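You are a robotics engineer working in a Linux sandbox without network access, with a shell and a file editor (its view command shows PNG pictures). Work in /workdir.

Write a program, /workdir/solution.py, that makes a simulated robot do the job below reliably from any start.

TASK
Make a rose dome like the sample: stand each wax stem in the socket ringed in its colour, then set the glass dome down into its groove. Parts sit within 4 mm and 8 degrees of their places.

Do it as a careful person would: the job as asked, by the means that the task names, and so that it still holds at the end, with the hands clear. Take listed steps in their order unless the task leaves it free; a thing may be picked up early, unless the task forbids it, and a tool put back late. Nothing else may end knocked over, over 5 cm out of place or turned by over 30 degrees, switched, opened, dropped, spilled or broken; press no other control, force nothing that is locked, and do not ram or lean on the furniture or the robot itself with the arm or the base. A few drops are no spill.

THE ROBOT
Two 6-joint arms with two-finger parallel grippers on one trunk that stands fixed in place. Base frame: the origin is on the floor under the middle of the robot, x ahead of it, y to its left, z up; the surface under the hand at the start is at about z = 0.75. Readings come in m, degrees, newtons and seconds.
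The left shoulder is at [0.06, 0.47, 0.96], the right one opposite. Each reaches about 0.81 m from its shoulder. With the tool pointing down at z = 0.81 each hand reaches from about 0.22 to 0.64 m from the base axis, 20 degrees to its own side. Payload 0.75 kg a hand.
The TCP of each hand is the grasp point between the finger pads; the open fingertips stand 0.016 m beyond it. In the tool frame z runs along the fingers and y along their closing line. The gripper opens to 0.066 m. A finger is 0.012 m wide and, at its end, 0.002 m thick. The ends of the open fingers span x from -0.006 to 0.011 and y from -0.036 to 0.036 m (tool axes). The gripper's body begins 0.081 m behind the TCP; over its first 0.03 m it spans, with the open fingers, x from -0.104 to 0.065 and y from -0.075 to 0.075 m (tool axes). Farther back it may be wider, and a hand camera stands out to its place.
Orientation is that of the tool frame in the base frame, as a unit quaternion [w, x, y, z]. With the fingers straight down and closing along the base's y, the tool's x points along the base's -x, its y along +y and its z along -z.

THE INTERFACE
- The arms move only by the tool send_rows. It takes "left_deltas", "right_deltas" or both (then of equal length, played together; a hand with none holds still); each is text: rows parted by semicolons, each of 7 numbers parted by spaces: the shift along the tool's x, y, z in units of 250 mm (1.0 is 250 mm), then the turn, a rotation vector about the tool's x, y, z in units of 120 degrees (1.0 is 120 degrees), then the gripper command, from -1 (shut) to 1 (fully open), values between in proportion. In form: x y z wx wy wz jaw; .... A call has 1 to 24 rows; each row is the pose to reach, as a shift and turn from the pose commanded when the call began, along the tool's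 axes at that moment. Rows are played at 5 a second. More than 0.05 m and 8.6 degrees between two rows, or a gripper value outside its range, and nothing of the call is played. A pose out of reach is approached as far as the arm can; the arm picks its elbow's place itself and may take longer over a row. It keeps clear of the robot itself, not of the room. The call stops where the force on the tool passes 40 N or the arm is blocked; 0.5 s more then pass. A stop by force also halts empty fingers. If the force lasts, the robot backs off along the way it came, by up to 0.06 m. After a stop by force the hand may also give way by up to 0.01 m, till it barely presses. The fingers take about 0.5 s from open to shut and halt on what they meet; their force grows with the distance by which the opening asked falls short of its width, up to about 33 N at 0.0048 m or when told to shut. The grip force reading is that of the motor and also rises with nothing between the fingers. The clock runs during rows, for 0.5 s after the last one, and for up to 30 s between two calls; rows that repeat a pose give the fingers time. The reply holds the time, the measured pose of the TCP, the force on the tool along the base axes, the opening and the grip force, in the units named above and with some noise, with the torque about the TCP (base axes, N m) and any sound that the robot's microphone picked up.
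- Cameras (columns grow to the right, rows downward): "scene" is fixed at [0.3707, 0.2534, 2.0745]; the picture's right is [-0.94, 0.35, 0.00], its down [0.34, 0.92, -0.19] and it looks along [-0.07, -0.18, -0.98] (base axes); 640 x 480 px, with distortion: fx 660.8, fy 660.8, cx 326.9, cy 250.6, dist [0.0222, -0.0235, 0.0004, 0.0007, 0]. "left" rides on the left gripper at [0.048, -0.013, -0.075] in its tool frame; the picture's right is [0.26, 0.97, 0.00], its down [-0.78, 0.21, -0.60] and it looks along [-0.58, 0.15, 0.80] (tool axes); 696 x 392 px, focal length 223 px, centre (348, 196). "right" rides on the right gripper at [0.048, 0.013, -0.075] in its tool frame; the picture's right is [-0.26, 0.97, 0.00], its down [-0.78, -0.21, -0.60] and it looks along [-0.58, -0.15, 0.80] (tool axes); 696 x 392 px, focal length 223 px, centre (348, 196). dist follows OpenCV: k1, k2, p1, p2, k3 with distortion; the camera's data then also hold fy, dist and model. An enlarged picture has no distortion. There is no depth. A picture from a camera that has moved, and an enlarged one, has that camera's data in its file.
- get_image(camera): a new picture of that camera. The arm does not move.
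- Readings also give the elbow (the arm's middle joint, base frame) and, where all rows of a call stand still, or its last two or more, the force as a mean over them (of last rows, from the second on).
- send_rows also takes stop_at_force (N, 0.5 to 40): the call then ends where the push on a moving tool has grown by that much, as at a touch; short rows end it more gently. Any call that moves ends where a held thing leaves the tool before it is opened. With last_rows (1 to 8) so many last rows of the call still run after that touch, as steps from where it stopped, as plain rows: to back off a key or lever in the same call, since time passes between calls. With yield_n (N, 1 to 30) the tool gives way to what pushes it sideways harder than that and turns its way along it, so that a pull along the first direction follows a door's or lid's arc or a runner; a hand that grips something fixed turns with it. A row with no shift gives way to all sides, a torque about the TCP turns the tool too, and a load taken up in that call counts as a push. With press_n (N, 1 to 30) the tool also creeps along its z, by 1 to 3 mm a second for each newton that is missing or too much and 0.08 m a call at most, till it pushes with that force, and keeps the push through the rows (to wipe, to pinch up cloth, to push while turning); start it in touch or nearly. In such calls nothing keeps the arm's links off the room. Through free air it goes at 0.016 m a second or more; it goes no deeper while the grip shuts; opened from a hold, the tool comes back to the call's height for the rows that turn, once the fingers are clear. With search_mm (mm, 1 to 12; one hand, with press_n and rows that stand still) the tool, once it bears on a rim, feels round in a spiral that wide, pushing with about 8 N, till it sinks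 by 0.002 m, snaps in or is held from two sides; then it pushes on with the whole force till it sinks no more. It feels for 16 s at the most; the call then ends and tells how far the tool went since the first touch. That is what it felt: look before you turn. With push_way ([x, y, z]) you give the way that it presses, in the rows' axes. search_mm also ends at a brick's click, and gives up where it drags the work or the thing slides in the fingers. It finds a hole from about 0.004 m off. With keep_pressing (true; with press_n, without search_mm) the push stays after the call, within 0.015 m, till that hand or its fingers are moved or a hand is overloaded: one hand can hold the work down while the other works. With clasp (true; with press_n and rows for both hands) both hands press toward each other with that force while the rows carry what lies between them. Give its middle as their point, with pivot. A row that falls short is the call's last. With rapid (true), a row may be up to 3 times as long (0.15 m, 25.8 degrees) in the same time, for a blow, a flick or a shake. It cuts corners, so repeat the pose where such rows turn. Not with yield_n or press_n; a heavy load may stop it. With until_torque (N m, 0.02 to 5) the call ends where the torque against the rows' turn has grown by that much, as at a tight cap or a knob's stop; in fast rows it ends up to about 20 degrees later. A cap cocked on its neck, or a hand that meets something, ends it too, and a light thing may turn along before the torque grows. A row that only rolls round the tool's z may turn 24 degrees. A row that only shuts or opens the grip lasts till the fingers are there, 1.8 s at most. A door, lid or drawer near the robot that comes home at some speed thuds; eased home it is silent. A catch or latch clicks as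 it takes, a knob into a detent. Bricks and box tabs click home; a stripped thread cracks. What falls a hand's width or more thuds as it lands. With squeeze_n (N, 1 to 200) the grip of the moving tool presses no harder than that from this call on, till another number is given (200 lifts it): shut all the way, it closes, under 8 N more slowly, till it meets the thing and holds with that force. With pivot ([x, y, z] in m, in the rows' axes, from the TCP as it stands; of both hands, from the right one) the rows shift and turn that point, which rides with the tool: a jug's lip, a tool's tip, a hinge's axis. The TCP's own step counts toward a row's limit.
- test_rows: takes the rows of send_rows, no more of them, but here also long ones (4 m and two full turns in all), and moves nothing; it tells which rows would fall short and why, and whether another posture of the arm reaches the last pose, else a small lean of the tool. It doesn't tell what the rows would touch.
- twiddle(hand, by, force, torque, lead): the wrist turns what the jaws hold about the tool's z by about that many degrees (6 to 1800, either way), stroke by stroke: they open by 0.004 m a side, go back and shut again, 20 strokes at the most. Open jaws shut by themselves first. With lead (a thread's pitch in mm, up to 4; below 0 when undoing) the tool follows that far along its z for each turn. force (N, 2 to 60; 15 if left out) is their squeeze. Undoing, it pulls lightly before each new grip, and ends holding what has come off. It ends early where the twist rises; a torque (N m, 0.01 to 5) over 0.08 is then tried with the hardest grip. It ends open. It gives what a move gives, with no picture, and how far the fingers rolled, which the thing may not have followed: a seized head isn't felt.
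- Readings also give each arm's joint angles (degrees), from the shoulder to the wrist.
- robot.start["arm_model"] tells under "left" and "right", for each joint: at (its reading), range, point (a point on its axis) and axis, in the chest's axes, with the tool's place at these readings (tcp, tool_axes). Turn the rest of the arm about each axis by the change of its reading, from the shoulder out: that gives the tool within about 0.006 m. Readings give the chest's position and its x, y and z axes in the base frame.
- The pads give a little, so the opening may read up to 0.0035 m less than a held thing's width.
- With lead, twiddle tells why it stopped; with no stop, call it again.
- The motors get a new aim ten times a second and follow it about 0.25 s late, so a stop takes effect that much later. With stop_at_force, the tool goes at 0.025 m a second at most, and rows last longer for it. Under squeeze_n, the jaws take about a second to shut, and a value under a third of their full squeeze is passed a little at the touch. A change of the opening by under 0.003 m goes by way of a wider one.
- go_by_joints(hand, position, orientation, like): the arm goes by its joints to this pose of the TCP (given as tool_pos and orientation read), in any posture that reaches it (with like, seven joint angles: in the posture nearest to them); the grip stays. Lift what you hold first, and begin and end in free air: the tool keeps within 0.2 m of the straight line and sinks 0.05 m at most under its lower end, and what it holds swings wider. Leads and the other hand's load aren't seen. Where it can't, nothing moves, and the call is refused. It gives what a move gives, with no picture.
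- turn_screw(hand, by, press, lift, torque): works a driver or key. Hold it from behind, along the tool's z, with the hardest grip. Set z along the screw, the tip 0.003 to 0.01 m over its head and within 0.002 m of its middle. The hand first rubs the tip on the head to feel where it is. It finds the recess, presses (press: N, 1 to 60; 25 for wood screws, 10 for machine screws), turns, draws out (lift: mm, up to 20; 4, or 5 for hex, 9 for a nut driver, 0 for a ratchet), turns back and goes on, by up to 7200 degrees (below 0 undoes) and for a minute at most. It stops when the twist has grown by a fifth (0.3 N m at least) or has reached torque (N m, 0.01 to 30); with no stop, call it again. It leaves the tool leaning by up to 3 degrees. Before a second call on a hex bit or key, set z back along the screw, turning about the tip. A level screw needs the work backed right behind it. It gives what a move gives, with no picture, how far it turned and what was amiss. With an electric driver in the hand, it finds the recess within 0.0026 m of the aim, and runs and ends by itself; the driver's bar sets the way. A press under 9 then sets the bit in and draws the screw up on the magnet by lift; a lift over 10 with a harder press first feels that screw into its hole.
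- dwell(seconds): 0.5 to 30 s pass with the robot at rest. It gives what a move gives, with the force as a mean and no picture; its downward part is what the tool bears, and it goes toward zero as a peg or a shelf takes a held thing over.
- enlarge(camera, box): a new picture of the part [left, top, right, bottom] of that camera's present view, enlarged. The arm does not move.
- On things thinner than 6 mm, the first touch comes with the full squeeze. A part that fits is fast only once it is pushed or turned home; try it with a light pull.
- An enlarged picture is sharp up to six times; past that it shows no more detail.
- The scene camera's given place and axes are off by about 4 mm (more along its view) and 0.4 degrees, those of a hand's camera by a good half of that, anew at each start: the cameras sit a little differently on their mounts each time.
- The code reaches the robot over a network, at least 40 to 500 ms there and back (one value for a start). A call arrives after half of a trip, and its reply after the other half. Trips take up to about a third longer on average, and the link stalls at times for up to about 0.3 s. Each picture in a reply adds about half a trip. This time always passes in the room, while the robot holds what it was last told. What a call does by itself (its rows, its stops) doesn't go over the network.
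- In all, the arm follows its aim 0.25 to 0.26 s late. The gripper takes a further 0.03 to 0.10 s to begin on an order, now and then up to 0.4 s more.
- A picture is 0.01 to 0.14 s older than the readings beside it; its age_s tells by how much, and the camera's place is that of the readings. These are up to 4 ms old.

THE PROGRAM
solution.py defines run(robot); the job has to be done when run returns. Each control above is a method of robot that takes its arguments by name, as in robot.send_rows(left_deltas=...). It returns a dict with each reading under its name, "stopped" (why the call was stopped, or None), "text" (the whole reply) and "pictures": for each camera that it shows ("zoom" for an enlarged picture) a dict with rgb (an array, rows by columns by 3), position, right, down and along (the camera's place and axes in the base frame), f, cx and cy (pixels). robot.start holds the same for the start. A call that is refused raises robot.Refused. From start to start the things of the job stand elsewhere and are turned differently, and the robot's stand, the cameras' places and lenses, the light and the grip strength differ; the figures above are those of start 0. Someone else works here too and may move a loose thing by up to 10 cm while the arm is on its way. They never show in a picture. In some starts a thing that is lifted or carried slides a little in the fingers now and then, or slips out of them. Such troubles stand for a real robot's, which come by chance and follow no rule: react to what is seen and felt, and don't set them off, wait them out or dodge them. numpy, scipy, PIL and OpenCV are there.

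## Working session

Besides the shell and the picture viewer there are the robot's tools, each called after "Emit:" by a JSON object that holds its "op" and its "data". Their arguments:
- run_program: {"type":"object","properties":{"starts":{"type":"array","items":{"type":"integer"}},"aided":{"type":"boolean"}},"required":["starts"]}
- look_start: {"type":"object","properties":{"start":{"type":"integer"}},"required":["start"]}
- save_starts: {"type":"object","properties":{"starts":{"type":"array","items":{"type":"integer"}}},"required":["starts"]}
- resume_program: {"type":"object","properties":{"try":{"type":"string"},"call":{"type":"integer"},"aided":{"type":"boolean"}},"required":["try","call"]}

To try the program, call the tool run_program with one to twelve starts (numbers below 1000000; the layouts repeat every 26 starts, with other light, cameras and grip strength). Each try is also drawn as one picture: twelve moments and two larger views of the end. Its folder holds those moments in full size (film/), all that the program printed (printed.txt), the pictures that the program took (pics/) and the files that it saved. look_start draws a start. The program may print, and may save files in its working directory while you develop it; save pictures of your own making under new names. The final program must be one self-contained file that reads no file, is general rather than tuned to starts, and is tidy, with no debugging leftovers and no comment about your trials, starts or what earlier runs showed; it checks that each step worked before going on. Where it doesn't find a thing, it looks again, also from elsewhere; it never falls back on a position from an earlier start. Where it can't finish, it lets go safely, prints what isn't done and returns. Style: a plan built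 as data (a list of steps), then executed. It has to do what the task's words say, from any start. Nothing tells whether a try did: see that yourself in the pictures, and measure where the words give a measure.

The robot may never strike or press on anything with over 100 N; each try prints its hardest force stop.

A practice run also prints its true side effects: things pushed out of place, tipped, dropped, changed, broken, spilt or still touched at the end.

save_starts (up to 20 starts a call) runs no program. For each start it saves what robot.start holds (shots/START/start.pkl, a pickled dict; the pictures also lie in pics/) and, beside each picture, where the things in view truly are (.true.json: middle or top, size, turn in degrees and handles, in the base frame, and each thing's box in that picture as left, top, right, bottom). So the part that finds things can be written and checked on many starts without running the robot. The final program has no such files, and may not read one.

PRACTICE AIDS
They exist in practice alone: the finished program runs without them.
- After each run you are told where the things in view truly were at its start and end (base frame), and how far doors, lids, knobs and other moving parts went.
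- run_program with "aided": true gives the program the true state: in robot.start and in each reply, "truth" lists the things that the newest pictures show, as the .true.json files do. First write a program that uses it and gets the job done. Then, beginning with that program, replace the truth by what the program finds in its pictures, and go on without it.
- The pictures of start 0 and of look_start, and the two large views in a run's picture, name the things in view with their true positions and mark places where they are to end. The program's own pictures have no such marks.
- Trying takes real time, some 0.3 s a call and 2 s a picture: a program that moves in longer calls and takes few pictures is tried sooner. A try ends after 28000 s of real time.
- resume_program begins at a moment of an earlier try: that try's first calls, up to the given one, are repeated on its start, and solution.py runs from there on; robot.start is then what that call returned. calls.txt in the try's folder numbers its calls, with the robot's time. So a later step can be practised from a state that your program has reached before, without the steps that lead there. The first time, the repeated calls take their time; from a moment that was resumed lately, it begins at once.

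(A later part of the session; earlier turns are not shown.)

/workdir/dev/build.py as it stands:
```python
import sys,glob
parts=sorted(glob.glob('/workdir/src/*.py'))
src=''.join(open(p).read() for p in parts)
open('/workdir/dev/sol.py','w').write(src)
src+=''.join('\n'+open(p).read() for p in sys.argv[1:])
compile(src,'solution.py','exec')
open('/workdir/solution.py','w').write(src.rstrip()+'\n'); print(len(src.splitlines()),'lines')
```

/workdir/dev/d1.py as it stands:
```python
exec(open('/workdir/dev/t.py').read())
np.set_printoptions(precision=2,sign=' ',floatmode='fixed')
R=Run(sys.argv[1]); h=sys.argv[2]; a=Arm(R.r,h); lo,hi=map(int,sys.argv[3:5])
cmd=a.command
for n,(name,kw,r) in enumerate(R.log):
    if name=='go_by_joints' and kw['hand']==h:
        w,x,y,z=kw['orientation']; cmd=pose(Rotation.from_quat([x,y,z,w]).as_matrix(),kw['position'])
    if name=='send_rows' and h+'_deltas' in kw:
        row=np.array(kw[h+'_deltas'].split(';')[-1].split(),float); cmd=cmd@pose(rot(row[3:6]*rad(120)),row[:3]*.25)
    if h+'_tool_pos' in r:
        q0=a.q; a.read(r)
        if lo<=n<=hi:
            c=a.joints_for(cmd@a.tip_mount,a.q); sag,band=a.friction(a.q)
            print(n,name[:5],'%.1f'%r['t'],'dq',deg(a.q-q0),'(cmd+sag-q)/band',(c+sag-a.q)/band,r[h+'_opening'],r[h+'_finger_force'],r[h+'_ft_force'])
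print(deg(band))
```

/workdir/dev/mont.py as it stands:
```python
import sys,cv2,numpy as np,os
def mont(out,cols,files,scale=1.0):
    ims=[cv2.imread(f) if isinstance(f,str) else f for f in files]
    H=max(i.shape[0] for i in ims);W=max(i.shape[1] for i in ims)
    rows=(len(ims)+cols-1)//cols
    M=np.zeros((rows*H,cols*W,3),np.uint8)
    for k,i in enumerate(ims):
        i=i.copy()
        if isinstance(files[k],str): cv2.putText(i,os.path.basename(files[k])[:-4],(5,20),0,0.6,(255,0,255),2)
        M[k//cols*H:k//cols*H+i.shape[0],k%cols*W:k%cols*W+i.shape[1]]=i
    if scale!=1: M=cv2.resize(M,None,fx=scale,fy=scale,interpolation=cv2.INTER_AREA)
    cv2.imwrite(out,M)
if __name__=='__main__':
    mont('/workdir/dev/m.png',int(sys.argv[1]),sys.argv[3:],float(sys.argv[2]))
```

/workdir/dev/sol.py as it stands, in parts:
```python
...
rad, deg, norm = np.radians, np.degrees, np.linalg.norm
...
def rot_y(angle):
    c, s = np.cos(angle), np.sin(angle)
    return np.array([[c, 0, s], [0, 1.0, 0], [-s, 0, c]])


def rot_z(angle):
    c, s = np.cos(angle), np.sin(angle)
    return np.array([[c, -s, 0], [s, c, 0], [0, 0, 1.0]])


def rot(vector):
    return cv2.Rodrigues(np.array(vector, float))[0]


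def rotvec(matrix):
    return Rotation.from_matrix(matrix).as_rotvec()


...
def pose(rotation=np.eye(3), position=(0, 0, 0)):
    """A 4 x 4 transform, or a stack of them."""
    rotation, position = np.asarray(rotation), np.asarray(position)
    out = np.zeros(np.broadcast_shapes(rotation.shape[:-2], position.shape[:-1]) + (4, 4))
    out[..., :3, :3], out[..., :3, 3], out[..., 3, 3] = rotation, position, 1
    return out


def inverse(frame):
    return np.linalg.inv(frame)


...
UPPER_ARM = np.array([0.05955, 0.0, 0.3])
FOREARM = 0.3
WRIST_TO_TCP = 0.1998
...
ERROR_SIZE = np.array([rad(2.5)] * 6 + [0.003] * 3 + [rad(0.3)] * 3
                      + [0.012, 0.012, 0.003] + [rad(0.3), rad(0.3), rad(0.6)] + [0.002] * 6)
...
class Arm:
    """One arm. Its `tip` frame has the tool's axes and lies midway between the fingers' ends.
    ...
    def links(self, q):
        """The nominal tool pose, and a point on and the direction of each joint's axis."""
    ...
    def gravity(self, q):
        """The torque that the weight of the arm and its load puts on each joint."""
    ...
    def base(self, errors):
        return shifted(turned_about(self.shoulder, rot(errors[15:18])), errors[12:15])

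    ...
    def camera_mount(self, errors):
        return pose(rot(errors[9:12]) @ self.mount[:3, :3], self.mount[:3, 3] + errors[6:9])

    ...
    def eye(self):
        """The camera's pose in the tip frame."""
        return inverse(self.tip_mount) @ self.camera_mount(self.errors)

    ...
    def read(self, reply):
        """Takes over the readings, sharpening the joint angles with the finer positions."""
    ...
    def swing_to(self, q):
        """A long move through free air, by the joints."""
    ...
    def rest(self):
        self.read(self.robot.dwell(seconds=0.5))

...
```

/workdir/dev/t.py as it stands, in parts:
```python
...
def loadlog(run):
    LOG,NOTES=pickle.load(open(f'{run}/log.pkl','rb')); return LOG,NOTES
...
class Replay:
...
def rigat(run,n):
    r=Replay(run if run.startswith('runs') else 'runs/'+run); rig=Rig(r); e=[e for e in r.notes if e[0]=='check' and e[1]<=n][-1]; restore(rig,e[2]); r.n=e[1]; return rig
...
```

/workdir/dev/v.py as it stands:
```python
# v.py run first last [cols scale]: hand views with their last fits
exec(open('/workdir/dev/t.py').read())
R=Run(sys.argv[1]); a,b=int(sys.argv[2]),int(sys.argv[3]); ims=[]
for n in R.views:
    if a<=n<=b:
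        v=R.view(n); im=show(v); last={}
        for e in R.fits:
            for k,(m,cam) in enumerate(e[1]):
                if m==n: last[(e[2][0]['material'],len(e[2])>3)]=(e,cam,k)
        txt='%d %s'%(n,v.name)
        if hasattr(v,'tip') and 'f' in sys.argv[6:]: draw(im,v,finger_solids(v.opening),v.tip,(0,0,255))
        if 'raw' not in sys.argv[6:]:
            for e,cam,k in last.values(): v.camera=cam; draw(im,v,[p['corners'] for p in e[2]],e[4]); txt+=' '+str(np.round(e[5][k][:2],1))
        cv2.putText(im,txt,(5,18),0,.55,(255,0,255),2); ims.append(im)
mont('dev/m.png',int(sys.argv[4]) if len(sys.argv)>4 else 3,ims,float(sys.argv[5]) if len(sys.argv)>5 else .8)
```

```bash
cd /workdir && python3 dev/d1.py 013_start12 left 178 190; python3 dev/v.py 013_start12 165 190 3 0.8 f; ls runs/013_start12 runs/013_start12/film; cat runs/013_start12/printed.txt | tail -20
```

```text
178 send_ 235.4 dq [ 0.01  0.04 -0.08  0.00  0.03  0.00] (cmd+sag-q)/band [ 0.71  0.90 -0.51  2.01  0.61 -1.32] 0.0224 0.2 [-1.1, -0.2, 1.2]
179 go_by 236.7 dq [ -5.47 -12.16  27.12  11.69 -24.80  -2.70] (cmd+sag-q)/band [-1.89 -1.19  2.62  6.44 -3.97 -7.62] 0.0224 0.0 [9.0, -0.4, -1.4]
180 go_by 238.0 dq [ -5.58 -12.39  27.83  12.60 -25.53  -3.10] (cmd+sag-q)/band [-1.55 -1.09  1.62  0.31 -1.36 -0.91] 0.0224 0.0 [6.1, 0.0, -3.9]
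181 dwell 239.1 dq [-0.03 -0.09  0.17  0.09 -0.10 -0.10] (cmd+sag-q)/band [-1.16 -0.96  0.98 -0.79 -0.60  2.42] 0.0224 0.1 [6.5, -0.3, -2.4]
183 send_ 241.0 dq [ 1.23  3.38  1.66  1.81 -5.02 -1.30] (cmd+sag-q)/band [ 3.08  1.28  0.14 -1.44  1.09  4.66] 0.0224 0.0 [2.2, -0.1, 3.2]
184 send_ 242.6 dq [ 0.22  0.90  0.02  0.21 -0.48 -0.10] (cmd+sag-q)/band [ 4.88  1.44 -0.35  2.45 -4.69 -4.21] 0.0219 0.0 [-4.1, 1.6, 6.6]
185 send_ 243.8 dq [-0.02  0.08 -0.09  0.07  0.03 -0.10] (cmd+sag-q)/band [ 8.03  1.61 -0.36  2.36 -7.41 -2.85] 0.0216 0.0 [-6.9, 3.2, 10.3]
186 send_ 244.9 dq [-0.02  0.00  0.02  0.02 -0.08  0.00] (cmd+sag-q)/band [11.40  1.80  0.56  2.18 -9.49 -1.19] 0.0216 0.1 [-7.1, 4.6, 17.6]
187 send_ 246.1 dq [ 0.00  0.00  0.00  0.00  0.00  0.00] (cmd+sag-q)/band [ 14.71   1.99   0.70   2.06 -11.69   0.03] 0.0216 0.0 [-7.3, 5.8, 21.4]
188 send_ 250.3 dq [ 0.10 -0.05  0.05  0.38 -0.37 -0.20] (cmd+sag-q)/band [13.65  2.07  0.52 -2.76 -8.87  6.69] 0.0099 0.1 [-0.4, -1.0, 1.4]
[ 0.09  0.68  0.27  0.08  0.13  0.03]
runs/013_start12:
calls.txt
film
film.png
log.pkl
pics
printed.txt
solution.py
trace.txt

runs/013_start12/film:
00_0s.png
01_19s.png
02_37s.png
03_54s.png
04_70s.png
05_86s.png
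06_100s.png
07_121s.png
08_153s.png
09_190s.png
10_224s.png
11_250s.png
 340, in take_reply
    raise Setback(f"the {self.name} arm was stopped: {reply['stopped']}")
<run_path>.Setback: the left arm was stopped: stopped in row 4 (left hand): the force on the tool passed its limit at 40 N (the readings are from after the stop); the commanded pose is now the measured one

real 236 s, cpu 41 s
```

View /workdir/dev/m.png

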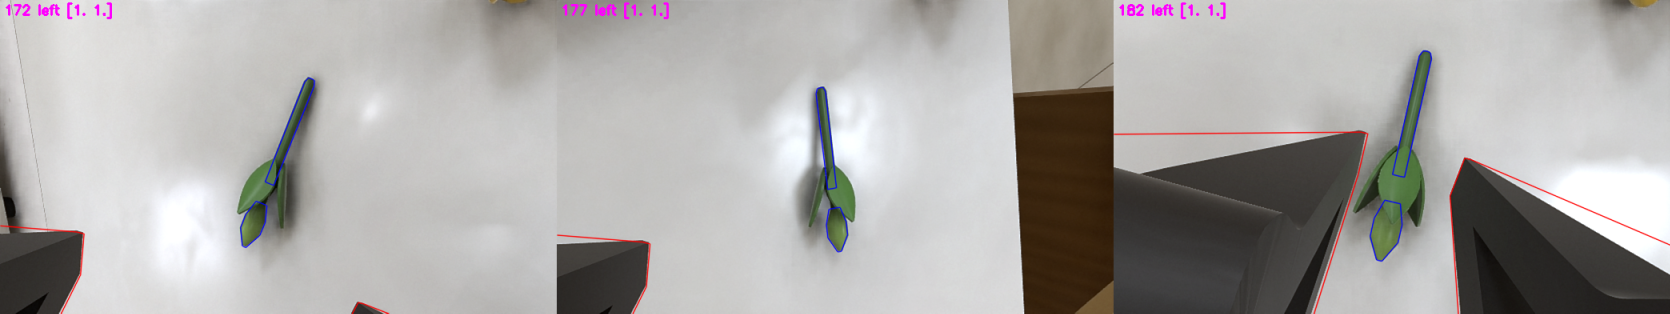

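```bash
cd /workdir && cat > dev/a1.py <<'E'
exec(open('/workdir/dev/t.py').read())
np.set_printoptions(precision=3)
for run in '013_start0','013_start6':
    LOG,NOTES=loadlog('runs/'+run)
    for e in LOG[-5:]:
        print(e[0], {k:(np.round(v,3) if not isinstance(v,str) else v[:30]) for k,v in e[1].items()}, e[2] if isinstance(e[2],str) else (e[2]['left_tool_pos'],e[2]['left_joint angles'],e[2]['right_tool_pos']))
    print([e[2]['text'] for e in LOG if e[0]=='go_by_joints' and not isinstance(e[2],str)][-1])
    rig=rigat(run,10000); print(rig.bench.plinth[:3,3],rig.bench.planted,[(s.colour,s.middle) for s in rig.bench.loose], rig.bench.block[:3,3])
E
python3 dev/a1.py; python3 dev/v.py 013_start1 56 96 4 0.6
```

```text
send_rows {'left_deltas': '-0.000000 0.000000 0.000000 0.'} ([0.357, -0.0985, 0.7732], [62.3, 54.6, 0.0, 62.4, 0.8, 34.5, 161.0], [0.2373, -0.5943, 1.1348])
send_rows {'left_deltas': '-0.000000 0.000000 0.000000 0.'} ([0.357, -0.0976, 0.7728], [62.3, 54.6, 0.0, 62.3, 0.4, 34.9, 161.7], [0.2372, -0.5943, 1.1348])
send_rows {'left_deltas': '0.050188 -0.012967 -0.070713 0'} ([0.3566, -0.0977, 0.8143], [62.2, 50.3, 0.0, 62.5, 0.9, 38.8, 161.0], [0.2372, -0.5942, 1.1348])
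go_by_joints {'hand': 'left', 'position': array([ 0.365, -0.114,  0.979]), 'orientation': array([ 0.142,  0.708, -0.602,  0.34 ]), 'like': array([ 62.237,  36.093,   0.   ,  62.023,   0.892,  38.694, 161.   ])} ([0.3648, -0.1113, 0.9498], [62.2, 38.4, 0.0, 62.4, 0.7, 39.0, 161.2], [0.2369, -0.5941, 1.1349])
go_by_joints {'hand': 'left', 'position': array([0.418, 0.046, 1.   ]), 'orientation': array([ 0.491,  0.464,  0.678, -0.291]), 'like': array([ 42.39 ,  13.726,   0.   , 110.268, -61.805, -24.194,  47.482])} refused: it found no way there; nothing moved
t: 590.6
left_tool_pos: [0.3648, -0.1113, 0.9498]
left_orientation: [0.132, 0.717, -0.607, 0.317]
left_ft_force: [1.3, -2.8, -3.1]
left_wrist_torque: [-0.2, -0.04, 0.02]
left_opening: 0.0024
left_finger_force: 33.5
left_joint angles: [62.2, 38.4, 0.0, 62.4, 0.7, 39.0, 161.2]
left_elbow: [0.1692, 0.2639, 1.158]
right_tool_pos: [0.2369, -0.5941, 1.1349]
right_orientation: [0.0, 0.301, 0.954, 0.001]
right_ft_force: [1.5, -0.5, 0.1]
right_wrist_torque: [-0.04, -0.01, 0.0]
right_opening: 0.0656
right_finger_force: 0.0
right_joint angles: [-35.2, -25.1, 0.0, 100.1, 0.2, 105.1, -0.1]
right_elbow: [-0.0002, -0.4278, 1.2569]
chest position: [0.0001, 0.0002, 0.96]
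chest axes: [[1.0, 0.0, 0.0], [0.0, 1.0, 0.0], [0.0, 0.0, 1.0]]
[ 0.438 -0.029  0.778] {'front sprig', 'red rose', 'left sprig', 'right sprig'} [('pink', array([0.536, 0.224, 0.759])), ('yellow', array([ 0.351, -0.098,  0.758]))] [0.404 0.167 0.75 ]
send_rows {'left_deltas': '0.000000 0.000000 0.000000 -0.'} ([0.3745, 0.3119, 0.7633], [23.5, 29.0, 0.0, 112.4, 7.6, 48.6, 27.4], [0.238, -0.5958, 1.1358])
send_rows {'left_deltas': '0.000000 0.000000 0.000000 -0.'} ([0.3745, 0.3117, 0.7633], [23.5, 29.0, 0.0, 112.4, 7.6, 48.5, 27.4], [0.238, -0.5958, 1.1358])
send_rows {'left_deltas': '-0.005829 -0.001964 -0.059499 '} ([0.3732, 0.3113, 0.8016], [23.6, 23.3, 0.0, 112.4, 7.0, 54.0, 28.5], [0.238, -0.5958, 1.1358])
go_by_joints {'hand': 'left', 'position': array([0.391, 0.303, 0.85 ]), 'orientation': array([-0.036, -0.079,  0.996, -0.037]), 'like': array([ 23.625,  15.775,   0.   , 112.015,   7.055,  53.995,  28.5  ])} ([0.3851, 0.306, 0.8377], [23.7, 17.5, 0.0, 112.3, 6.9, 54.4, 28.7], [0.238, -0.5958, 1.1358])
go_by_joints {'hand': 'left', 'position': array([0.439, 0.049, 0.893]), 'orientation': array([ 0.329,  0.744,  0.41 , -0.413]), 'like': array([  29.752,   45.208,    0.   ,   74.284,   69.581,   71.617, -124.183])} refused: it found no way there; nothing moved
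t: 244.7
left_tool_pos: [0.3851, 0.306, 0.8377]
left_orientation: [-0.053, -0.08, 0.995, -0.026]
left_ft_force: [2.6, 0.0, -3.5]
left_wrist_torque: [0.03, 0.11, -0.01]
left_opening: 0.0028
left_finger_force: 32.9
left_joint angles: [23.7, 17.5, 0.0, 112.3, 6.9, 54.4, 28.7]
left_elbow: [0.195, 0.4112, 1.2282]
right_tool_pos: [0.238, -0.5958, 1.1358]
right_orientation: [0.001, 0.302, 0.953, 0.001]
right_ft_force: [-0.5, 1.1, -1.1]
right_wrist_torque: [0.01, -0.05, 0.02]
right_opening: 0.0659
right_finger_force: 0.0
right_joint angles: [-35.3, -24.9, 0.0, 99.7, 0.1, 105.1, -0.2]
right_elbow: [0.0011, -0.4278, 1.2571]
chest position: [-0.0001, -0.0, 0.96]
chest axes: [[1.0, 0.0, 0.0], [0.0, 1.0, 0.0], [0.0, 0.0, 1.0]]
[ 0.392 -0.015  0.778] {'right sprig'} [('red', array([0.511, 0.167, 0.759])), ('yellow', array([0.242, 0.217, 0.759])), ('pink', array([0.276, 0.35 , 0.759])), ('green', array([0.378, 0.319, 0.757])), ('green', array([0.548, 0.071, 0.758]))] [0.357 0.179 0.75 ]
```

View /workdir/dev/m.png

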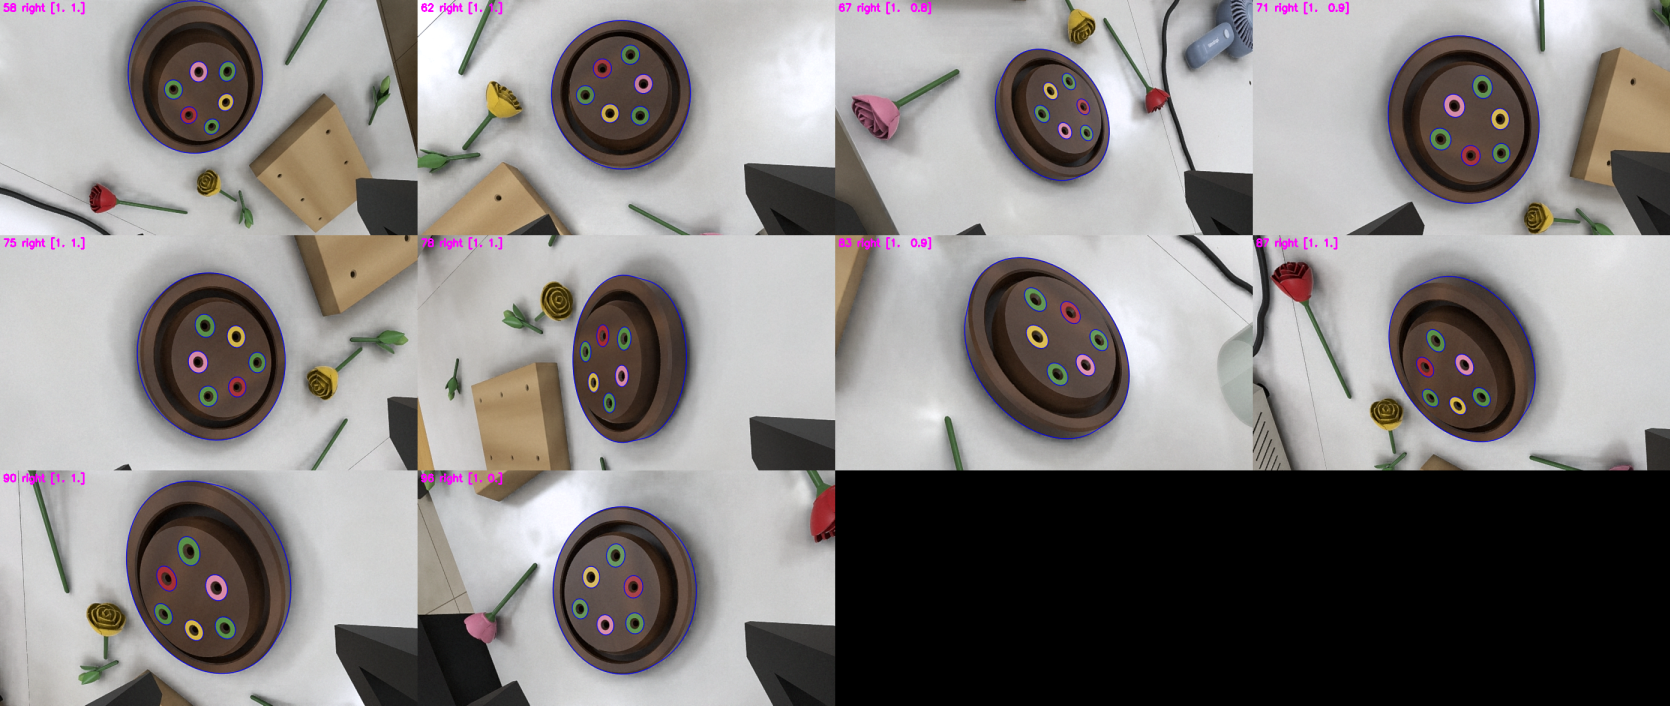

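```bash
cd /workdir && tail -4 runs/013_start6/calls.txt; tail -3 runs/013_start0/calls.txt; ls runs; cat > dev/x_ref.py <<'E'
import numpy as _np
def run(robot):
    st=robot.start
    a=Arm.__new__(Arm); a.robot=robot; a.name='left'; a.side=-1; a.shoulder=np.array([0.06,0.47,0.96]); a.held=None
    a.shoulder=np.round(np.add(st["chest position"], st["arm_model"]['left']["point"][1]),3) if 'arm_model' in st else a.shoulder
    a.read(st); q0=a.q.copy()
    goal=rad([29.752,45.208,74.284,69.581,71.617,-124.183]) if deg(q0[0])<40 else rad([42.39,13.726,110.268,-61.805,-24.194,47.482])
    def go(q,tag):
        try: a.swing_to(q); print(tag,'ok',deg(a.q).round()); return True
        except Setback as e: print(tag,e); return False
    a.rest()
    for s in (1,.9,.75,.5,.25):
        if go(q0+s*(goal-q0),s): break
    go(goal,'rest')
E
python3 dev/build.py dev/x_ref.py
```

```text
183 241.0 s send_rows
184 242.0 s send_rows
185 243.7 s send_rows
186 244.7 s go_by_joints
405 587.5 s send_rows
406 589.3 s send_rows
407 590.6 s go_by_joints
002_start1
004_start0
005_start0
005_start22
005_start9
006_start0
006_start1
006_start10
006_start11
006_start2
006_start3
006_start4
006_start5
006_start6
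006_start7
006_start8
006_start9
007_start15
007_start17
007_start19
007_start2
007_start21
007_start3
008_start0
008_start17
008_start2
009_start0
009_start1
009_start2
010_start0
011_start0
011_start1
011_start2
012_start0
013_start0
013_start1
013_start12
013_start6
1774 lines
```

Emit:
{"op": "resume_program", "data": {"try": "013_start6", "call": 186, "aided": true}}

```text
start 6: the program ran to its end; ended at 250 s after 4 calls; force stops 0; side effects: rd sprig1 is still touched; picture: runs/014_start6/film.png
truly, at the start (base frame, m): yellow wax rose stem middle [0.245, 0.211, 0.759], turned 159.0 degrees; pink wax rose stem middle [0.279, 0.345, 0.759], turned 102.0 degrees; red wax rose stem middle [0.516, 0.163, 0.759], turned -80.0 degrees; green leaf sprig middle [0.454, 0.291, 0.756], turned 5.0 degrees; green leaf sprig middle [0.382, 0.313, 0.756], turned -72.0 degrees; green leaf sprig middle [0.551, 0.066, 0.756], turned -103.0 degrees; glass dome middle [0.374, -0.187, 0.833], turned -94.0 degrees; walnut plinth middle [0.395, -0.02, 0.764], turned -90.0 degrees; drying block middle [0.36, 0.175, 0.762], turned -90.0 degrees; finished sample middle [0.389, -0.365, 0.838], turned -90.0 degrees; warming plate cord middle [0.599, -0.24, 0.757]; warming plate middle [0.688, 0.263, 0.804], turned -88.0 degrees; fan button middle [0.704, 0.041, 0.779], slid to -0.0 (shut 0.0, open 0.002)
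truly, at the end (base frame, m): yellow wax rose stem middle [0.245, 0.211, 0.759], turned 159.0 degrees; pink wax rose stem middle [0.279, 0.345, 0.759], turned 102.0 degrees; red wax rose stem middle [0.516, 0.163, 0.759], turned -80.0 degrees; green leaf sprig middle [0.411, -0.043, 0.791], turned 8.0 degrees; green leaf sprig middle [0.442, 0.046, 0.909], turned -177.0 degrees; green leaf sprig middle [0.551, 0.066, 0.756], turned -103.0 degrees; glass dome middle [0.374, -0.187, 0.833], turned -94.0 degrees; walnut plinth middle [0.395, -0.02, 0.764], turned -90.0 degrees; drying block middle [0.36, 0.175, 0.762], turned -90.0 degrees; fan button middle [0.704, 0.041, 0.779], slid to -0.0 (shut 0.0, open 0.002); blue hand fan middle [0.725, 0.047, 0.768], turned -74.0 degrees; warming plate middle [0.688, 0.263, 0.804], turned -88.0 degrees; fan rotor middle [0.773, 0.061, 0.768], turned to 0.0 degrees (shut 0.0, open 360.0); warming plate cord middle [0.599, -0.24, 0.757]; finished sample middle [0.389, -0.365, 0.838], turned -90.0 degrees
truly, parts that move: fan button slides from 0 (shut) to 2 (open) mm: -0 at the start, -0 to -0 on the way, -0 at the end; fan rotor turns from 0 (shut) to 360 (open) degrees: 0 at the start, 0 to 0 on the way, 0 at the end; dial turns from 0 (shut) to 355 (open) degrees: 0 at the start, 0 to 0 on the way, 0 at the end; sprung tweezer leaf turns from 0 (shut) to 6 (open) degrees: -0 at the start, -0 to -0 on the way, -0 at the end
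1 the left arm would not move: it found no way there; nothing moved
0.9 ok [  29.   42.   78.   63.   70. -109.]
rest ok [  30.   45.   75.   69.   72. -124.]
```

```bash
cd /workdir && cat > dev/cal_data.py <<'E'
exec(open('/workdir/dev/t.py').read())
def caldata(run):
    LOG,NOTES=loadlog(run); views={e[1]:e for e in NOTES if e[0]=='view'}; last={}
    first_check=min([e[1] for e in NOTES if e[0]=='check'] or [1e9])
    for e in NOTES:
        if e[0]=='fit' and len(e[2])==7 and len(e[1])==1 and views[e[1][0][0]][2]!='scene' and e[1][0][0]<first_check: last[e[1][0][0]]=e
    out={'left':[],'right':[]}
    for n,e in last.items():
        name=views[n][2]; a=views[n][4]; q=(a[name] if isinstance(a,dict) else a)[2]
        if e[5].sum()>3.5: out[name].append((q,inverse(e[1][0][1])@e[4],e[4]))
    return out
if __name__=='__main__':
    D=[]
    for run in sorted(sum((glob.glob('runs/'+p) for p in sys.argv[1:]),[])):
        try: d=caldata(run)
        except Exception as e: print(run,e); continue
        for k,v in d.items():
            if len(v)>=8: D.append((run,k,v)); print(run,k,len(v))
    pickle.dump(D,open('dev/cal.pkl','wb'))
E
python3 dev/cal_data.py '01*' '008*'
```

```text
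runs/008_start0 left 10
runs/008_start0 right 10
runs/008_start17 left 10
runs/008_start17 right 10
runs/008_start2 left 10
runs/008_start2 right 10
runs/013_start0 left 10
runs/013_start0 right 10
runs/013_start1 left 10
runs/013_start1 right 10
runs/013_start12 left 10
runs/013_start12 right 10
runs/013_start6 left 10
runs/013_start6 right 10
runs/014_start6 [Errno 2] No such file or directory: 'runs/014_start6/log.pkl'
```

```bash
cd /workdir && cat > dev/cal_model.py <<'E'
exec(open('/workdir/dev/t.py').read())
from scipy.optimize import least_squares
np.set_printoptions(precision=2)
D=pickle.load(open('dev/cal.pkl','rb'))
arms={}
for run,k,v in D: arms[run,k]=Arm(Replay(run),k)
def fit(arm,v,extra,sig,noise=1.0,size=ERROR_SIZE):
    plinth=pose(rot_z(rotvec(v[-1][2][:3,:3])[2]),[*v[-1][2][:2,3],.778]); n=len(size); G=[arm.gravity(q) for q,_,_ in v]
    def res(x):
        e=x[:n]*size; y=x[n:]*sig; rows=[]; B=arm.base(e); M=arm.camera_mount(e)
        for (q,seen,_),g in zip(v,G):
            ex=inverse(B@arm.links(q+e[:6]+e[18:]*g+extra(y,q,g))[0]@M)@plinth
            rows+=[(ex-seen)[:3,3]/[.00025,.00025,.0004]/noise,cv2.Rodrigues(ex[:3,:3]@seen[:3,:3].T)[0].ravel()/rad([.15,.15,.07])/noise]
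        return np.concatenate(rows+[x])
    r=least_squares(res,np.zeros(n+len(sig)),method='lm'); J=r.jac
    return r.cost+.5*np.linalg.slogdet(J.T@J)[1]+60*np.log(noise), r.x[:n]*size, r.x[n:]*sig, r.fun[:60].reshape(-1,6)*noise
models={'base':(lambda y,q,g:0,np.zeros(0)),
 'backlash':(lambda y,q,g:y*np.tanh(g/.05),np.full(6,rad(.3))),
 'backlash.3':(lambda y,q,g:y*np.tanh(g/.3),np.full(6,rad(.3))),
 'scale':(lambda y,q,g:y*q,np.full(6,.003)),
 'ecc':(lambda y,q,g:y[:6]*np.sin(q)+y[6:]*np.cos(q),np.full(12,.003)),
 'ecc2':(lambda y,q,g:y[:6]*np.sin(2*q)+y[6:]*np.cos(2*q),np.full(12,.002))}
if __name__=='__main__':
  for m,(f,s) in models.items():
    R=[fit(arms[run,k],v,f,s) for run,k,v in D]
    print(m,'%.0f'%sum(r[0] for r in R),np.array([r[0] for r in R]).round(),'rms',np.sqrt(np.mean([r[3]**2 for r in R],axis=(0,1))))
    if m.startswith('backl'):
        for r in R: print('   ',deg(r[2]),1000*r[1][18:])
E
time python3 dev/cal_model.py
```

```text
base 1323 [ 99.  80. 110.  88.  79.  79. 112.  81. 109. 142.  83.  75. 104.  82.] rms [1.03 1.03 1.04 0.82 0.92 1.19]
backlash 1373 [104.  86. 114.  91.  84.  85. 113.  86. 115. 136.  87.  79. 106.  86.] rms [0.95 0.95 1.01 0.83 0.9  1.14]
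    [0.   0.01 0.   0.02 0.04 0.01] [ 0.   -0.19 -0.52 -0.57  0.77 -0.08]
    [ 0.    0.01 -0.01 -0.    0.03 -0.01] [ 0.   -0.79  0.14 -0.32  1.14 -0.02]
    [ 0.    0.01  0.    0.06  0.04 -0.07] [ 0.    0.09 -2.87  0.8   0.41 -0.08]
    [ 0.   -0.01 -0.01 -0.05 -0.01 -0.11] [ 0.   -0.16  0.36  1.51 -0.53 -0.01]
    [ 0.    0.01 -0.   -0.03  0.01 -0.04] [ 0.   -0.33 -0.05  0.89 -0.61  0.01]
    [ 0.   -0.   -0.    0.   -0.   -0.04] [ 0.   -0.09  1.03  1.04  0.49 -0.  ]
    [0.   0.01 0.   0.1  0.1  0.06] [ 0.   -0.55 -1.29 -1.91  0.09 -0.02]
    [ 0.    0.   -0.01  0.01 -0.01 -0.01] [ 0.   -0.47 -0.38  0.09  0.91  0.01]
    [ 0.    0.   -0.   -0.01 -0.02 -0.04] [ 0.    0.1  -0.52 -0.22  1.27 -0.05]
    [ 0.    0.   -0.01  0.07 -0.15 -0.03] [ 0.   -0.17  0.37 -2.87  1.26 -0.04]
    [ 0.    0.01 -0.    0.03  0.04 -0.04] [ 0.   -0.16 -0.96  0.36 -1.21  0.01]
    [ 0.    0.    0.   -0.03 -0.04 -0.09] [ 0.   -0.04  1.22 -0.88 -0.06 -0.02]
    [0.   0.01 0.01 0.04 0.07 0.02] [ 0.    0.16 -3.81  0.01 -0.6  -0.01]
    [ 0.    0.01 -0.01  0.06  0.01 -0.08] [ 0.   -0.14  0.98 -0.13 -0.51  0.01]
backlash.3 1352 [102.  82. 111.  90.  82.  82. 113.  84. 112. 142.  86.  77. 105.  85.] rms [1.   0.98 1.03 0.82 0.9  1.17]
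    [ 0.    0.01  0.    0.03  0.08 -0.01] [ 0.   -0.18 -0.53 -0.43  0.26 -0.01]
    [ 0.    0.01 -0.01 -0.    0.11 -0.02] [ 0.   -0.74 -0.09 -0.28  0.22 -0.03]
    [ 0.    0.01 -0.    0.11  0.11 -0.18] [ 0.    0.09 -2.89  0.78 -0.56 -0.12]
    [ 0.   -0.   -0.01 -0.01 -0.01 -0.27] [ 0.   -0.17  0.07  1.   -0.15 -0.2 ]
    [ 0.    0.01 -0.   -0.01  0.03 -0.1 ] [ 0.   -0.3  -0.02  0.41 -0.4  -0.08]
    [ 0.   -0.    0.    0.05  0.03 -0.1 ] [ 0.   -0.07  0.64  0.36  0.03 -0.08]
    [0.   0.02 0.   0.12 0.16 0.13] [ 0.   -0.44 -1.21 -1.77 -0.21  0.09]
    [ 0.    0.   -0.    0.04  0.02  0.  ] [ 0.   -0.49 -0.63  0.    0.37 -0.  ]
    [ 0.    0.   -0.    0.01  0.04 -0.11] [ 0.    0.08 -0.67 -0.04  0.03 -0.09]
    [ 0.    0.01 -0.01  0.06 -0.15 -0.1 ] [ 0.   -0.29  0.55 -1.97  0.95 -0.08]
    [ 0.    0.01 -0.    0.02  0.04 -0.1 ] [ 0.   -0.15 -0.97  0.22 -0.64 -0.08]
    [ 0.    0.    0.   -0.07 -0.1  -0.15] [ 0.   -0.06  1.44 -0.19  0.14 -0.11]
    [0.   0.   0.01 0.01 0.13 0.01] [ 0.    0.2  -3.38 -0.21  0.03  0.01]
    [ 0.    0.01 -0.01  0.04 -0.02 -0.14] [ 0.   -0.11  1.13 -0.07 -0.05 -0.11]
scale 1362 [104.  88. 103.  88.  86.  87. 115.  88. 115. 138.  84.  83.  95.  89.] rms [0.84 0.9  0.96 0.74 0.91 0.99]
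ecc 1361 [105.  89. 106.  89.  88.  88. 111.  89. 112. 121.  87.  86.  99.  91.] rms [0.73 0.75 0.89 0.73 0.91 0.9 ]
ecc2 1358 [102.  86. 102.  93.  86.  88. 108.  89. 114. 138.  86.  83.  97.  87.] rms [0.85 0.84 0.88 0.76 0.9  0.87]
real	0m25.957s
user	0m25.979s
sys	0m0.120s
```

```bash
cd /workdir && cat > dev/a2.py <<'E'
import sys; sys.argv=['x']; __name__='x'
exec(open('/workdir/dev/cal_model.py').read())
for i in 9,12,2,8:
    run,k,v=D[i]; r=fit(arms[run,k],v,*models['base']); print(run,k,deg(r[1][:6]),1000*r[1][6:9],deg(r[1][9:12]),1000*r[1][12:15],deg(r[1][15:18]),1000*r[1][18:])
    for (q,s,_),e in zip(v,r[3]): print(deg(q).round(),e,arms[run,k].gravity(q))
    print('ecc',deg(fit(arms[run,k],v,*models['ecc'])[2]))
for j in range(6):
    for s in .003,.01:
        sg=np.full(2,s); f=lambda y,q,g:np.eye(6)[j]*(y[0]*np.sin(q[j])+y[1]*np.cos(q[j]))
        R=[fit(arms[run,k],v,f,sg) for run,k,v in D]; print(j,s,'%.0f'%sum(r[0] for r in R),np.array([r[0] for r in R]).round())
E
python3 dev/a2.py; python3 dev/d1.py 013_start1 right 56 70
```

```text
runs/013_start1 right [-0.63  0.58 -0.78  4.19 -2.14 -0.61] [-1.17 -0.29  1.61] [-0.02 -0.05 -0.01] [  1.46 -10.42   2.67] [ 0.16  0.19 -0.03] [ 0.   -0.27  0.05  0.3  -2.19 -0.11]
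[ 39.  20.  80.  23.  72. -33.] [ 0.01  1.24  1.36  0.34  0.11 -0.17] [ 0.    6.7   3.59 -0.27  0.14  0.02]
[ 76.  59.  24. -36. 109. -86.] [ 5.6   3.03  0.59 -2.75 -0.27  2.92] [ 0.    8.98  3.29  0.31 -0.1   0.01]
[  77.    0.  130.  -78.   37. -138.] [-1.8   3.02 -0.79  1.12  2.5  -0.39] [ 0.    4.16  2.95  0.32 -0.2   0.05]
[  40.   54.   33. -156.  -95. -170.] [ 0.89 -0.26  1.33 -0.65  0.48  2.12] [ 0.    9.    3.5  -0.26 -0.04  0.03]
[  40.   15.   89. -156.  -57. -141.] [-0.45  0.74 -0.09  0.66 -1.49 -2.33] [ 0.    6.32  3.62 -0.17 -0.23  0.03]
[ 31.  -5. 139. -95. -24. -47.] [-1.39  1.37  0.18 -0.4   0.34 -2.11] [ 0.    3.5   2.85 -0.22  0.18 -0.05]
[ 88.  42.  66. 128. -91.  56.] [ 0.52 -2.88 -2.03 -0.02 -0.93 -1.86] [0.   7.95 3.1  0.47 0.24 0.05]
[ 58.  -4. 119. 169. -34. 118.] [-0.82 -2.71 -0.61  0.52  0.55 -0.57] [ 0.    4.27  3.5   0.01 -0.36 -0.04]
[ 59.  24.  99. 163. -35. 109.] [-3.18 -1.33  0.22  0.09  0.46  0.19] [ 0.    6.64  3.18  0.04 -0.25 -0.03]
[ 35.  54.  33.  25.  97. 133.] [ 0.63 -2.22 -0.07  1.77 -0.87  0.89] [ 0.    8.82  3.36 -0.23 -0.08 -0.02]
ecc [-0.11 -0.11 -0.1  -0.11  0.01  0.04 -0.01  0.06 -0.16  0.1  -0.09 -0.08]
runs/013_start6 left [-0.88  0.09  0.43  2.71  2.32  0.38] [ 1.36  0.11 -1.98] [ 0.17  0.   -0.01] [4.88 7.63 0.68] [-0.21 -0.1   0.05] [ 0.    0.21 -2.46 -1.04  1.8  -0.04]
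[ 38.  10.  98.  33.  57. -42.] [-1.57  1.34 -0.93 -0.23 -0.51 -2.13] [-0.    5.75  3.56 -0.31  0.17  0.02]
[ 78.  56.  26. 145. -98. -59.] [-2.63  0.52  0.07  1.23 -1.08 -1.9 ] [-0.    8.91  3.37  0.43  0.01  0.02]
[ 78.  22.  86. 144. -59. -86.] [ 1.44  1.38  0.36 -0.6   1.51  0.96] [-0.    6.77  3.5   0.38 -0.09  0.01]
[36. 59. 29. 37. 95.  6.] [ 3.77 -0.85 -0.38 -1.26 -0.14  1.84] [-0.    9.15  3.49 -0.4   0.03  0.04]
[ 82.  36.  68. -38.  75.  57.] [-1.39 -0.47 -0.1   1.18  0.68  0.31] [-0.    7.88  3.46  0.42  0.01 -0.02]
[  29.   39.   62. -136.  -83.  166.] [-1.75 -0.4  -0.05 -0.86 -0.11 -0.  ] [-0.    8.09  3.45 -0.46  0.02  0.05]
[  37.   11.  119. -104.  -33.  155.] [ 0.04 -0.17  0.68  0.56  0.31  0.82] [-0.    5.39  3.07 -0.24  0.09  0.05]
[ 70.  16. 115. -73.  24. 131.] [ 0.68 -0.9   1.01  0.68  0.94  0.05] [-0.    5.76  3.04  0.24 -0.08  0.03]
[ 32.  39.  65.  36.  76. 161.] [ 0.01  1.8   0.08 -0.47 -1.1  -0.29] [-0.    7.94  3.3  -0.36 -0.09 -0.04]
[ 82.  56.  25. -41. 102. 165.] [ 1.41 -2.26 -0.85  0.91  1.28  0.32] [-0.    8.83  3.28  0.43 -0.05  0.04]
ecc [-0.1   0.1   0.17 -0.06  0.03 -0.04  0.05 -0.15 -0.25  0.01 -0.02 -0.01]
runs/008_start17 left [ 1.53  0.51  0.11 -4.97 -1.6  -1.26] [ 0.92 -1.32 -1.24] [ 0.18 -0.04  0.03] [-0.55 -3.05  0.35] [ 0.19 -0.34 -0.09] [ 0.    0.06 -2.43  2.01  0.79 -0.35]
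[ 39.  14.  91.  27.  64. -37.] [-0.65  0.63 -1.9   0.46 -2.48 -2.57] [-0.    6.15  3.55 -0.29  0.15  0.02]
[ 76.  54.  27. 151. -93. -60.] [ 0.1  -0.48 -1.24  1.01 -1.49 -3.48] [-0.    8.93  3.44  0.37 -0.04  0.02]
[ 75.  24.  82. 154. -59. -94.] [ 0.47  1.68 -1.54 -0.56  2.69  3.17] [-0.    6.98  3.53  0.3  -0.14  0.01]
[ 30.  54.  29.  39. 106. -17.] [ 1.1  -0.65  0.47 -0.12 -0.28  2.65] [-0.    8.84  3.37 -0.43 -0.02  0.04]
[ 80.  40.  61. -32.  80.  53.] [-0.99 -0.27  0.8   1.06  0.37  1.35] [-0.    8.15  3.46  0.38  0.01 -0.02]
[  30.   46.   49. -138.  -94.  171.] [-0.19 -0.54  0.51 -0.54 -0.24  1.04] [-0.    8.5   3.43 -0.46  0.04  0.05]
[ 20.  21. 116. -98. -62. 164.] [-0.1  -0.35 -0.34  0.22  0.93  1.03] [-0.    5.79  2.6  -0.38  0.36  0.06]
[ 66.   4. 135.  49. -24. 113.] [-0.51  0.41  0.4  -1.12  0.79 -1.32] [-0.    4.38  2.77  0.15  0.46  0.03]
[ 70.  31.  81. 149. -58. 164.] [ 0.45 -0.83  1.46 -0.9   0.22 -1.18] [-0.    7.47  3.41  0.24 -0.13 -0.03]
[ 75.  48.  44. 151. -93. 171.] [ 0.29  0.4   1.29  0.59 -0.72 -0.88] [-0.    8.67  3.47  0.32 -0.01 -0.03]
ecc [-0.2   0.07  0.08 -0.01  0.07 -0.01  0.08 -0.08 -0.31  0.01 -0.03 -0.01]
runs/013_start1 left [-2.17  0.22  0.03  5.54 -1.24 -4.89] [ 1.   -0.71 -3.94] [-0.01  0.07  0.08] [-1.15 -1.47  0.57] [-0.39 -0.12  0.13] [ 0.    0.09 -0.58 -0.31  0.94 -0.16]
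[ 38.  12.  95.  32.  57. -42.] [ 0.92  0.24 -2.5   0.71 -0.75 -2.99] [-0.    5.96  3.58 -0.31  0.18  0.02]
[ 78.  58.  26. 139. -99.   1.] [-0.09  2.57  1.74  0.39  0.47 -1.19] [-0.    8.97  3.32  0.42  0.07  0.05]
[ 78.  24.  88. 135. -60.  33.] [-0.94 -0.31 -0.71  0.01 -0.61  0.04] [-0.    6.77  3.3   0.38  0.05  0.04]
[ 41.  59.  33.  25.  90. 144.] [-0.85 -1.39 -0.7   1.12  0.37 -0.83] [-0.    9.05  3.38 -0.25 -0.08 -0.03]
[ 82.  30.  79. -47.  66. 130.] [ 0.63  0.7  -0.68 -0.27 -0.18  1.59] [-0.    7.37  3.36  0.47 -0.06  0.03]
[ 33.  34. 102. -95. -46. 153.] [ 0.69 -1.58  2.14  0.31 -0.77  1.61] [-0.    7.06  2.78 -0.31  0.28  0.06]
[  50.   51.   35. -170.  -93.   81.] [ 1.03  0.61  0.95 -0.18  1.   -0.87] [-0.    8.77  3.46 -0.19 -0.01 -0.  ]
[  47.    6.  113. -160.  -26.   -4.] [-0.34 -0.54 -0.64  0.09  2.25  2.33] [-0.    5.15  3.34 -0.1  -0.29 -0.02]
[  30.   41.   87. -114.  -56. -115.] [-1.41 -1.77  1.35 -0.56 -2.01  0.46] [-0.    7.66  2.87 -0.37  0.2   0.  ]
[ 86.  12. 128. -92.  48. -99.] [ 0.34  1.5  -1.13 -0.79 -0.54 -0.4 ] [-0.    4.86  2.5   0.33 -0.4   0.05]
ecc [-0.09  0.1  -0.05 -0.04  0.02 -0.   -0.13 -0.03 -0.17  0.02  0.18  0.07]
0 0.003 1315 [ 99.  80. 104.  86.  79.  80. 113.  81. 110. 142.  81.  75. 102.  82.]
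0 0.01 1328 [100.  81. 103.  87.  81.  81. 115.  83. 111. 143.  82.  77. 102.  82.]
1 0.003 1326 [ 99.  81. 111.  88.  79.  79. 113.  81. 110. 141.  83.  75. 104.  82.]
1 0.01 1339 [101.  82. 112.  89.  81.  80. 113.  82. 111. 140.  85.  76. 104.  83.]
2 0.003 1303 [100.  81. 102.  86.  81.  81. 107.  82. 110. 138.  82.  76.  96.  83.]
2 0.01 1324 [102.  84. 102.  87.  83.  83. 105.  84. 112. 139.  83.  78.  96.  85.]
3 0.003 1343 [102.  84. 114.  89.  81.  83. 114.  84. 113. 126.  87.  79. 102.  85.]
3 0.01 1376 [105.  86. 116.  91.  84.  85. 116.  86. 116. 128.  89.  81. 105.  88.]
4 0.003 1341 [101.  83. 111.  87.  81.  82. 113.  83. 108. 138.  85.  77. 106.  84.]
4 0.01 1372 [104.  85. 113.  89.  84.  84. 115.  85. 110. 141.  88.  80. 109.  86.]
5 0.003 1347 [ 98.  82. 113.  90.  81.  81. 113.  82. 111. 144.  83.  78. 106.  84.]
5 0.01 1379 [101.  85. 115.  92.  84.  83. 115.  84. 113. 147.  85.  80. 108.  86.]
56 go_by 73.2 dq [ 74.01  44.97 -20.37  22.78 -33.39 -33.00] (cmd+sag-q)/band [-0.87  1.19 -2.52  2.78  0.75 -8.35] 0.066 0.1 [-6.3, -5.1, -1.8]
57 dwell 74.3 dq [-0.01  0.24 -0.47  0.01  0.20 -0.10] (cmd+sag-q)/band [-0.79  0.84 -0.78  2.68 -0.81 -5.01] 0.066 0.0 [-6.1, -4.4, -1.3]
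59 go_by 76.1 dq [ 19.01  19.71 -27.32 -29.22  18.80 -26.40] (cmd+sag-q)/band [-2.08  1.02 -1.41 -3.28 -0.06 -9.40] 0.066 0.0 [-6.0, -10.4, -3.3]
60 go_by 77.5 dq [ 18.79  19.83 -28.27 -29.41  18.55 -26.90] (cmd+sag-q)/band [-2.66  0.89  1.69 -3.09  0.81 -1.13] 0.066 0.0 [0.1, 2.6, 1.2]
61 dwell 78.6 dq [-0.19  0.13 -0.04 -0.20  0.08  0.00] (cmd+sag-q)/band [-0.60  0.75  1.83 -0.59  0.19 -1.13] 0.066 0.0 [-0.2, -2.9, 0.0]
63 go_by 80.5 dq [  0.17 -19.53  34.91 -13.78 -23.72 -17.20] (cmd+sag-q)/band [ 1.64 -1.19  2.17 -0.54 -4.19 -3.93] 0.066 0.0 [2.8, 13.0, -0.1]
64 go_by 82.0 dq [  0.31 -19.57  35.23 -13.90 -24.19 -16.90] (cmd+sag-q)/band [  0.75  -1.41   2.16   1.45  -3.79 -16.86] 0.066 0.0 [1.0, 7.8, -0.7]
65 go_by 83.5 dq [  0.09 -19.88  35.20 -13.30 -24.43 -17.50] (cmd+sag-q)/band [ 2.28 -1.20  2.26 -4.17 -1.50 -9.80] 0.066 0.1 [0.6, 5.9, -1.8]
66 dwell 84.5 dq [-0.02 -0.05  0.36 -0.71 -0.18  0.00] (cmd+sag-q)/band [ 2.46 -1.10  0.94  4.73 -0.16 -9.80] 0.066 0.1 [1.3, 6.5, -1.2]
68 go_by 87.1 dq [-18.34  26.97 -47.68 -39.30 -65.48 -16.10] (cmd+sag-q)/band [ 0.05  1.14 -2.54 -5.02 -1.74  0.47] 0.066 0.0 [-4.6, -6.6, 0.6]
69 go_by 89.2 dq [-18.35  26.71 -48.41 -39.68 -64.95 -16.00] (cmd+sag-q)/band [ 1.25  1.53 -1.38 -4.38 -6.63 -1.40] 0.066 0.0 [1.7, 1.4, 1.1]
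70 dwell 90.3 dq [ 0.01  0.43 -0.28 -0.00 -0.63  0.10] (cmd+sag-q)/band [ 1.09  1.06 -0.36 -4.35 -1.76 -4.74] 0.066 0.2 [-6.3, -5.3, -1.3]
[ 0.09  0.90  0.27  0.08  0.13  0.03]
```

```bash
cd /workdir && cat > dev/a3.py <<'E'
import sys; sys.argv=['x']; __name__='x'
exec(open('/workdir/dev/cal_model.py').read())
def fk(arm,q,d):
    s=arm.side; T=pose(rot_z(s*q[0]),arm.shoulder)
    E=lambda k:pose(rot(d[k,3:]),d[k,:3])
    T=T@E(0)@pose(rot_y(q[1]))@pose(position=UPPER_ARM)@E(1)@pose(rot_y(q[2]))@E(2)@pose(rot_z(s*q[3]),[0,0,FOREARM])@E(3)@pose(rot_y(q[4]))@E(4)@pose(rot_z(s*q[5]),[0,0,WRIST_TO_TCP])
    return T
def fit2(arm,v,S,flex=1.0,scale=0):
    size=ERROR_SIZE.copy(); size[18:]*=flex
    plinth=pose(rot_z(rotvec(v[-1][2][:3,:3])[2]),[*v[-1][2][:2,3],.778]); n=len(size); G=[arm.gravity(q) for q,_,_ in v]; idx=np.nonzero(S)
    def res(x):
        e=x[:n]*size; d=np.zeros((5,6)); d[idx]=x[n+1:]*S[idx]; rows=[]; B=arm.base(e); M=arm.camera_mount(e)
        for (q,seen,_),g in zip(v,G):
            ex=inverse(B@fk(arm,q+e[:6]+e[18:]*g,d)@M)@plinth
            rows+=[(ex[:3,3]*[1,1,1+scale*x[n]]-seen[:3,3])/[.00025,.00025,.0004],cv2.Rodrigues(ex[:3,:3]@seen[:3,:3].T)[0].ravel()/rad([.15,.15,.07])]
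        return np.concatenate(rows+[x])
    r=least_squares(res,np.zeros(n+1+len(idx[0])),method='lm'); J=r.jac
    return r.cost+.5*np.linalg.slogdet(J.T@J)[1], r.x[:n]*size, np.append(r.x[n+1:]*S[idx],r.x[n]*scale), r.fun[:60].reshape(-1,6)
def go(tag,S,show=False,**k):
    R=[fit2(arms[run,h],v,S,**k) for run,h,v in D]; print(tag,'%.0f'%sum(r[0] for r in R),np.array([r[0] for r in R]).round(),np.sqrt(np.mean([r[3]**2 for r in R],axis=(0,1))),flush=True)
    if show: print((1000*np.array([r[2] for r in R]).T).round(1))
Z=np.zeros((5,6))
go('base',Z); go('noflex',Z,flex=0); go('focal',Z,True,scale=.003)
for k in range(5):
    S=Z.copy(); S[k,:3]=.0007; go('t%d'%k,S)
    S=Z.copy(); S[k,3:]=.002; go('r%d'%k,S)
E
time python3 dev/a3.py
```

```text
base 1323 [ 99.  80. 110.  88.  79.  79. 112.  81. 109. 142.  83.  75. 104.  82.] [1.03 1.03 1.04 0.82 0.92 1.19]
noflex 1312 [ 98.  82. 116.  84.  76.  77. 116.  80. 106. 141.  81.  73. 105.  79.] [1.16 1.16 1.04 0.87 0.93 1.2 ]
focal 1315 [ 97.  78. 109.  87.  79.  79. 111.  81. 107. 142.  83.  75. 103.  82.] [1.02 1.01 0.95 0.82 0.92 1.18]
[[ 4.6  4.1  3.4  2.5  0.8  2.7  3.9  0.6  5.8  1.  -0.2 -1.   2.2  0.8]]
t0 1299 [ 97.  80. 109.  88.  80.  80. 113.  80. 102. 136.  81.  73.  99.  80.] [0.93 0.94 0.97 0.81 0.9  1.15]
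r0 1326 [100.  80. 111.  86.  79.  80. 113.  81. 110. 142.  84.  75. 104.  81.] [1.   1.02 1.02 0.81 0.92 1.18]
t1 1294 [ 97.  80. 107.  88.  80.  80. 112.  80. 102. 135.  81.  73.  99.  80.] [0.93 0.94 0.94 0.79 0.91 1.14]
r1 1339 [100.  81. 111.  89.  81.  80. 112.  82. 108. 145.  85.  75. 106.  83.] [1.01 1.   1.02 0.81 0.9  1.15]
t2 1303 [ 97.  80. 109.  88.  80.  80. 114.  80. 102. 137.  81.  74. 100.  81.] [0.92 0.94 0.96 0.81 0.91 1.14]
r2 1319 [ 99.  81. 111.  87.  80.  80. 112.  82. 109. 138.  82.  74. 100.  83.] [1.03 0.95 1.01 0.8  0.91 1.16]
t3 1336 [103.  81. 113.  88.  82.  80. 116.  84. 111. 123.  86.  78. 106.  84.] [0.95 0.87 0.98 0.81 0.92 1.15]
r3 1339 [101.  82. 110.  89.  80.  80. 114.  82. 111. 143.  84.  76. 103.  83.] [1.01 1.01 1.04 0.82 0.91 1.18]
t4 1330 [101.  82. 113.  88.  80.  80. 114.  83. 111. 125.  84.  77. 106.  84.] [0.98 0.91 1.01 0.83 0.91 1.14]
r4 1330 [101.  82. 112.  87.  81.  81. 115.  83. 111. 128.  84.  77. 105.  84.] [1.   0.94 1.03 0.8  0.93 1.17]
real	2m9.086s
user	2m6.189s
sys	0m0.164s
```

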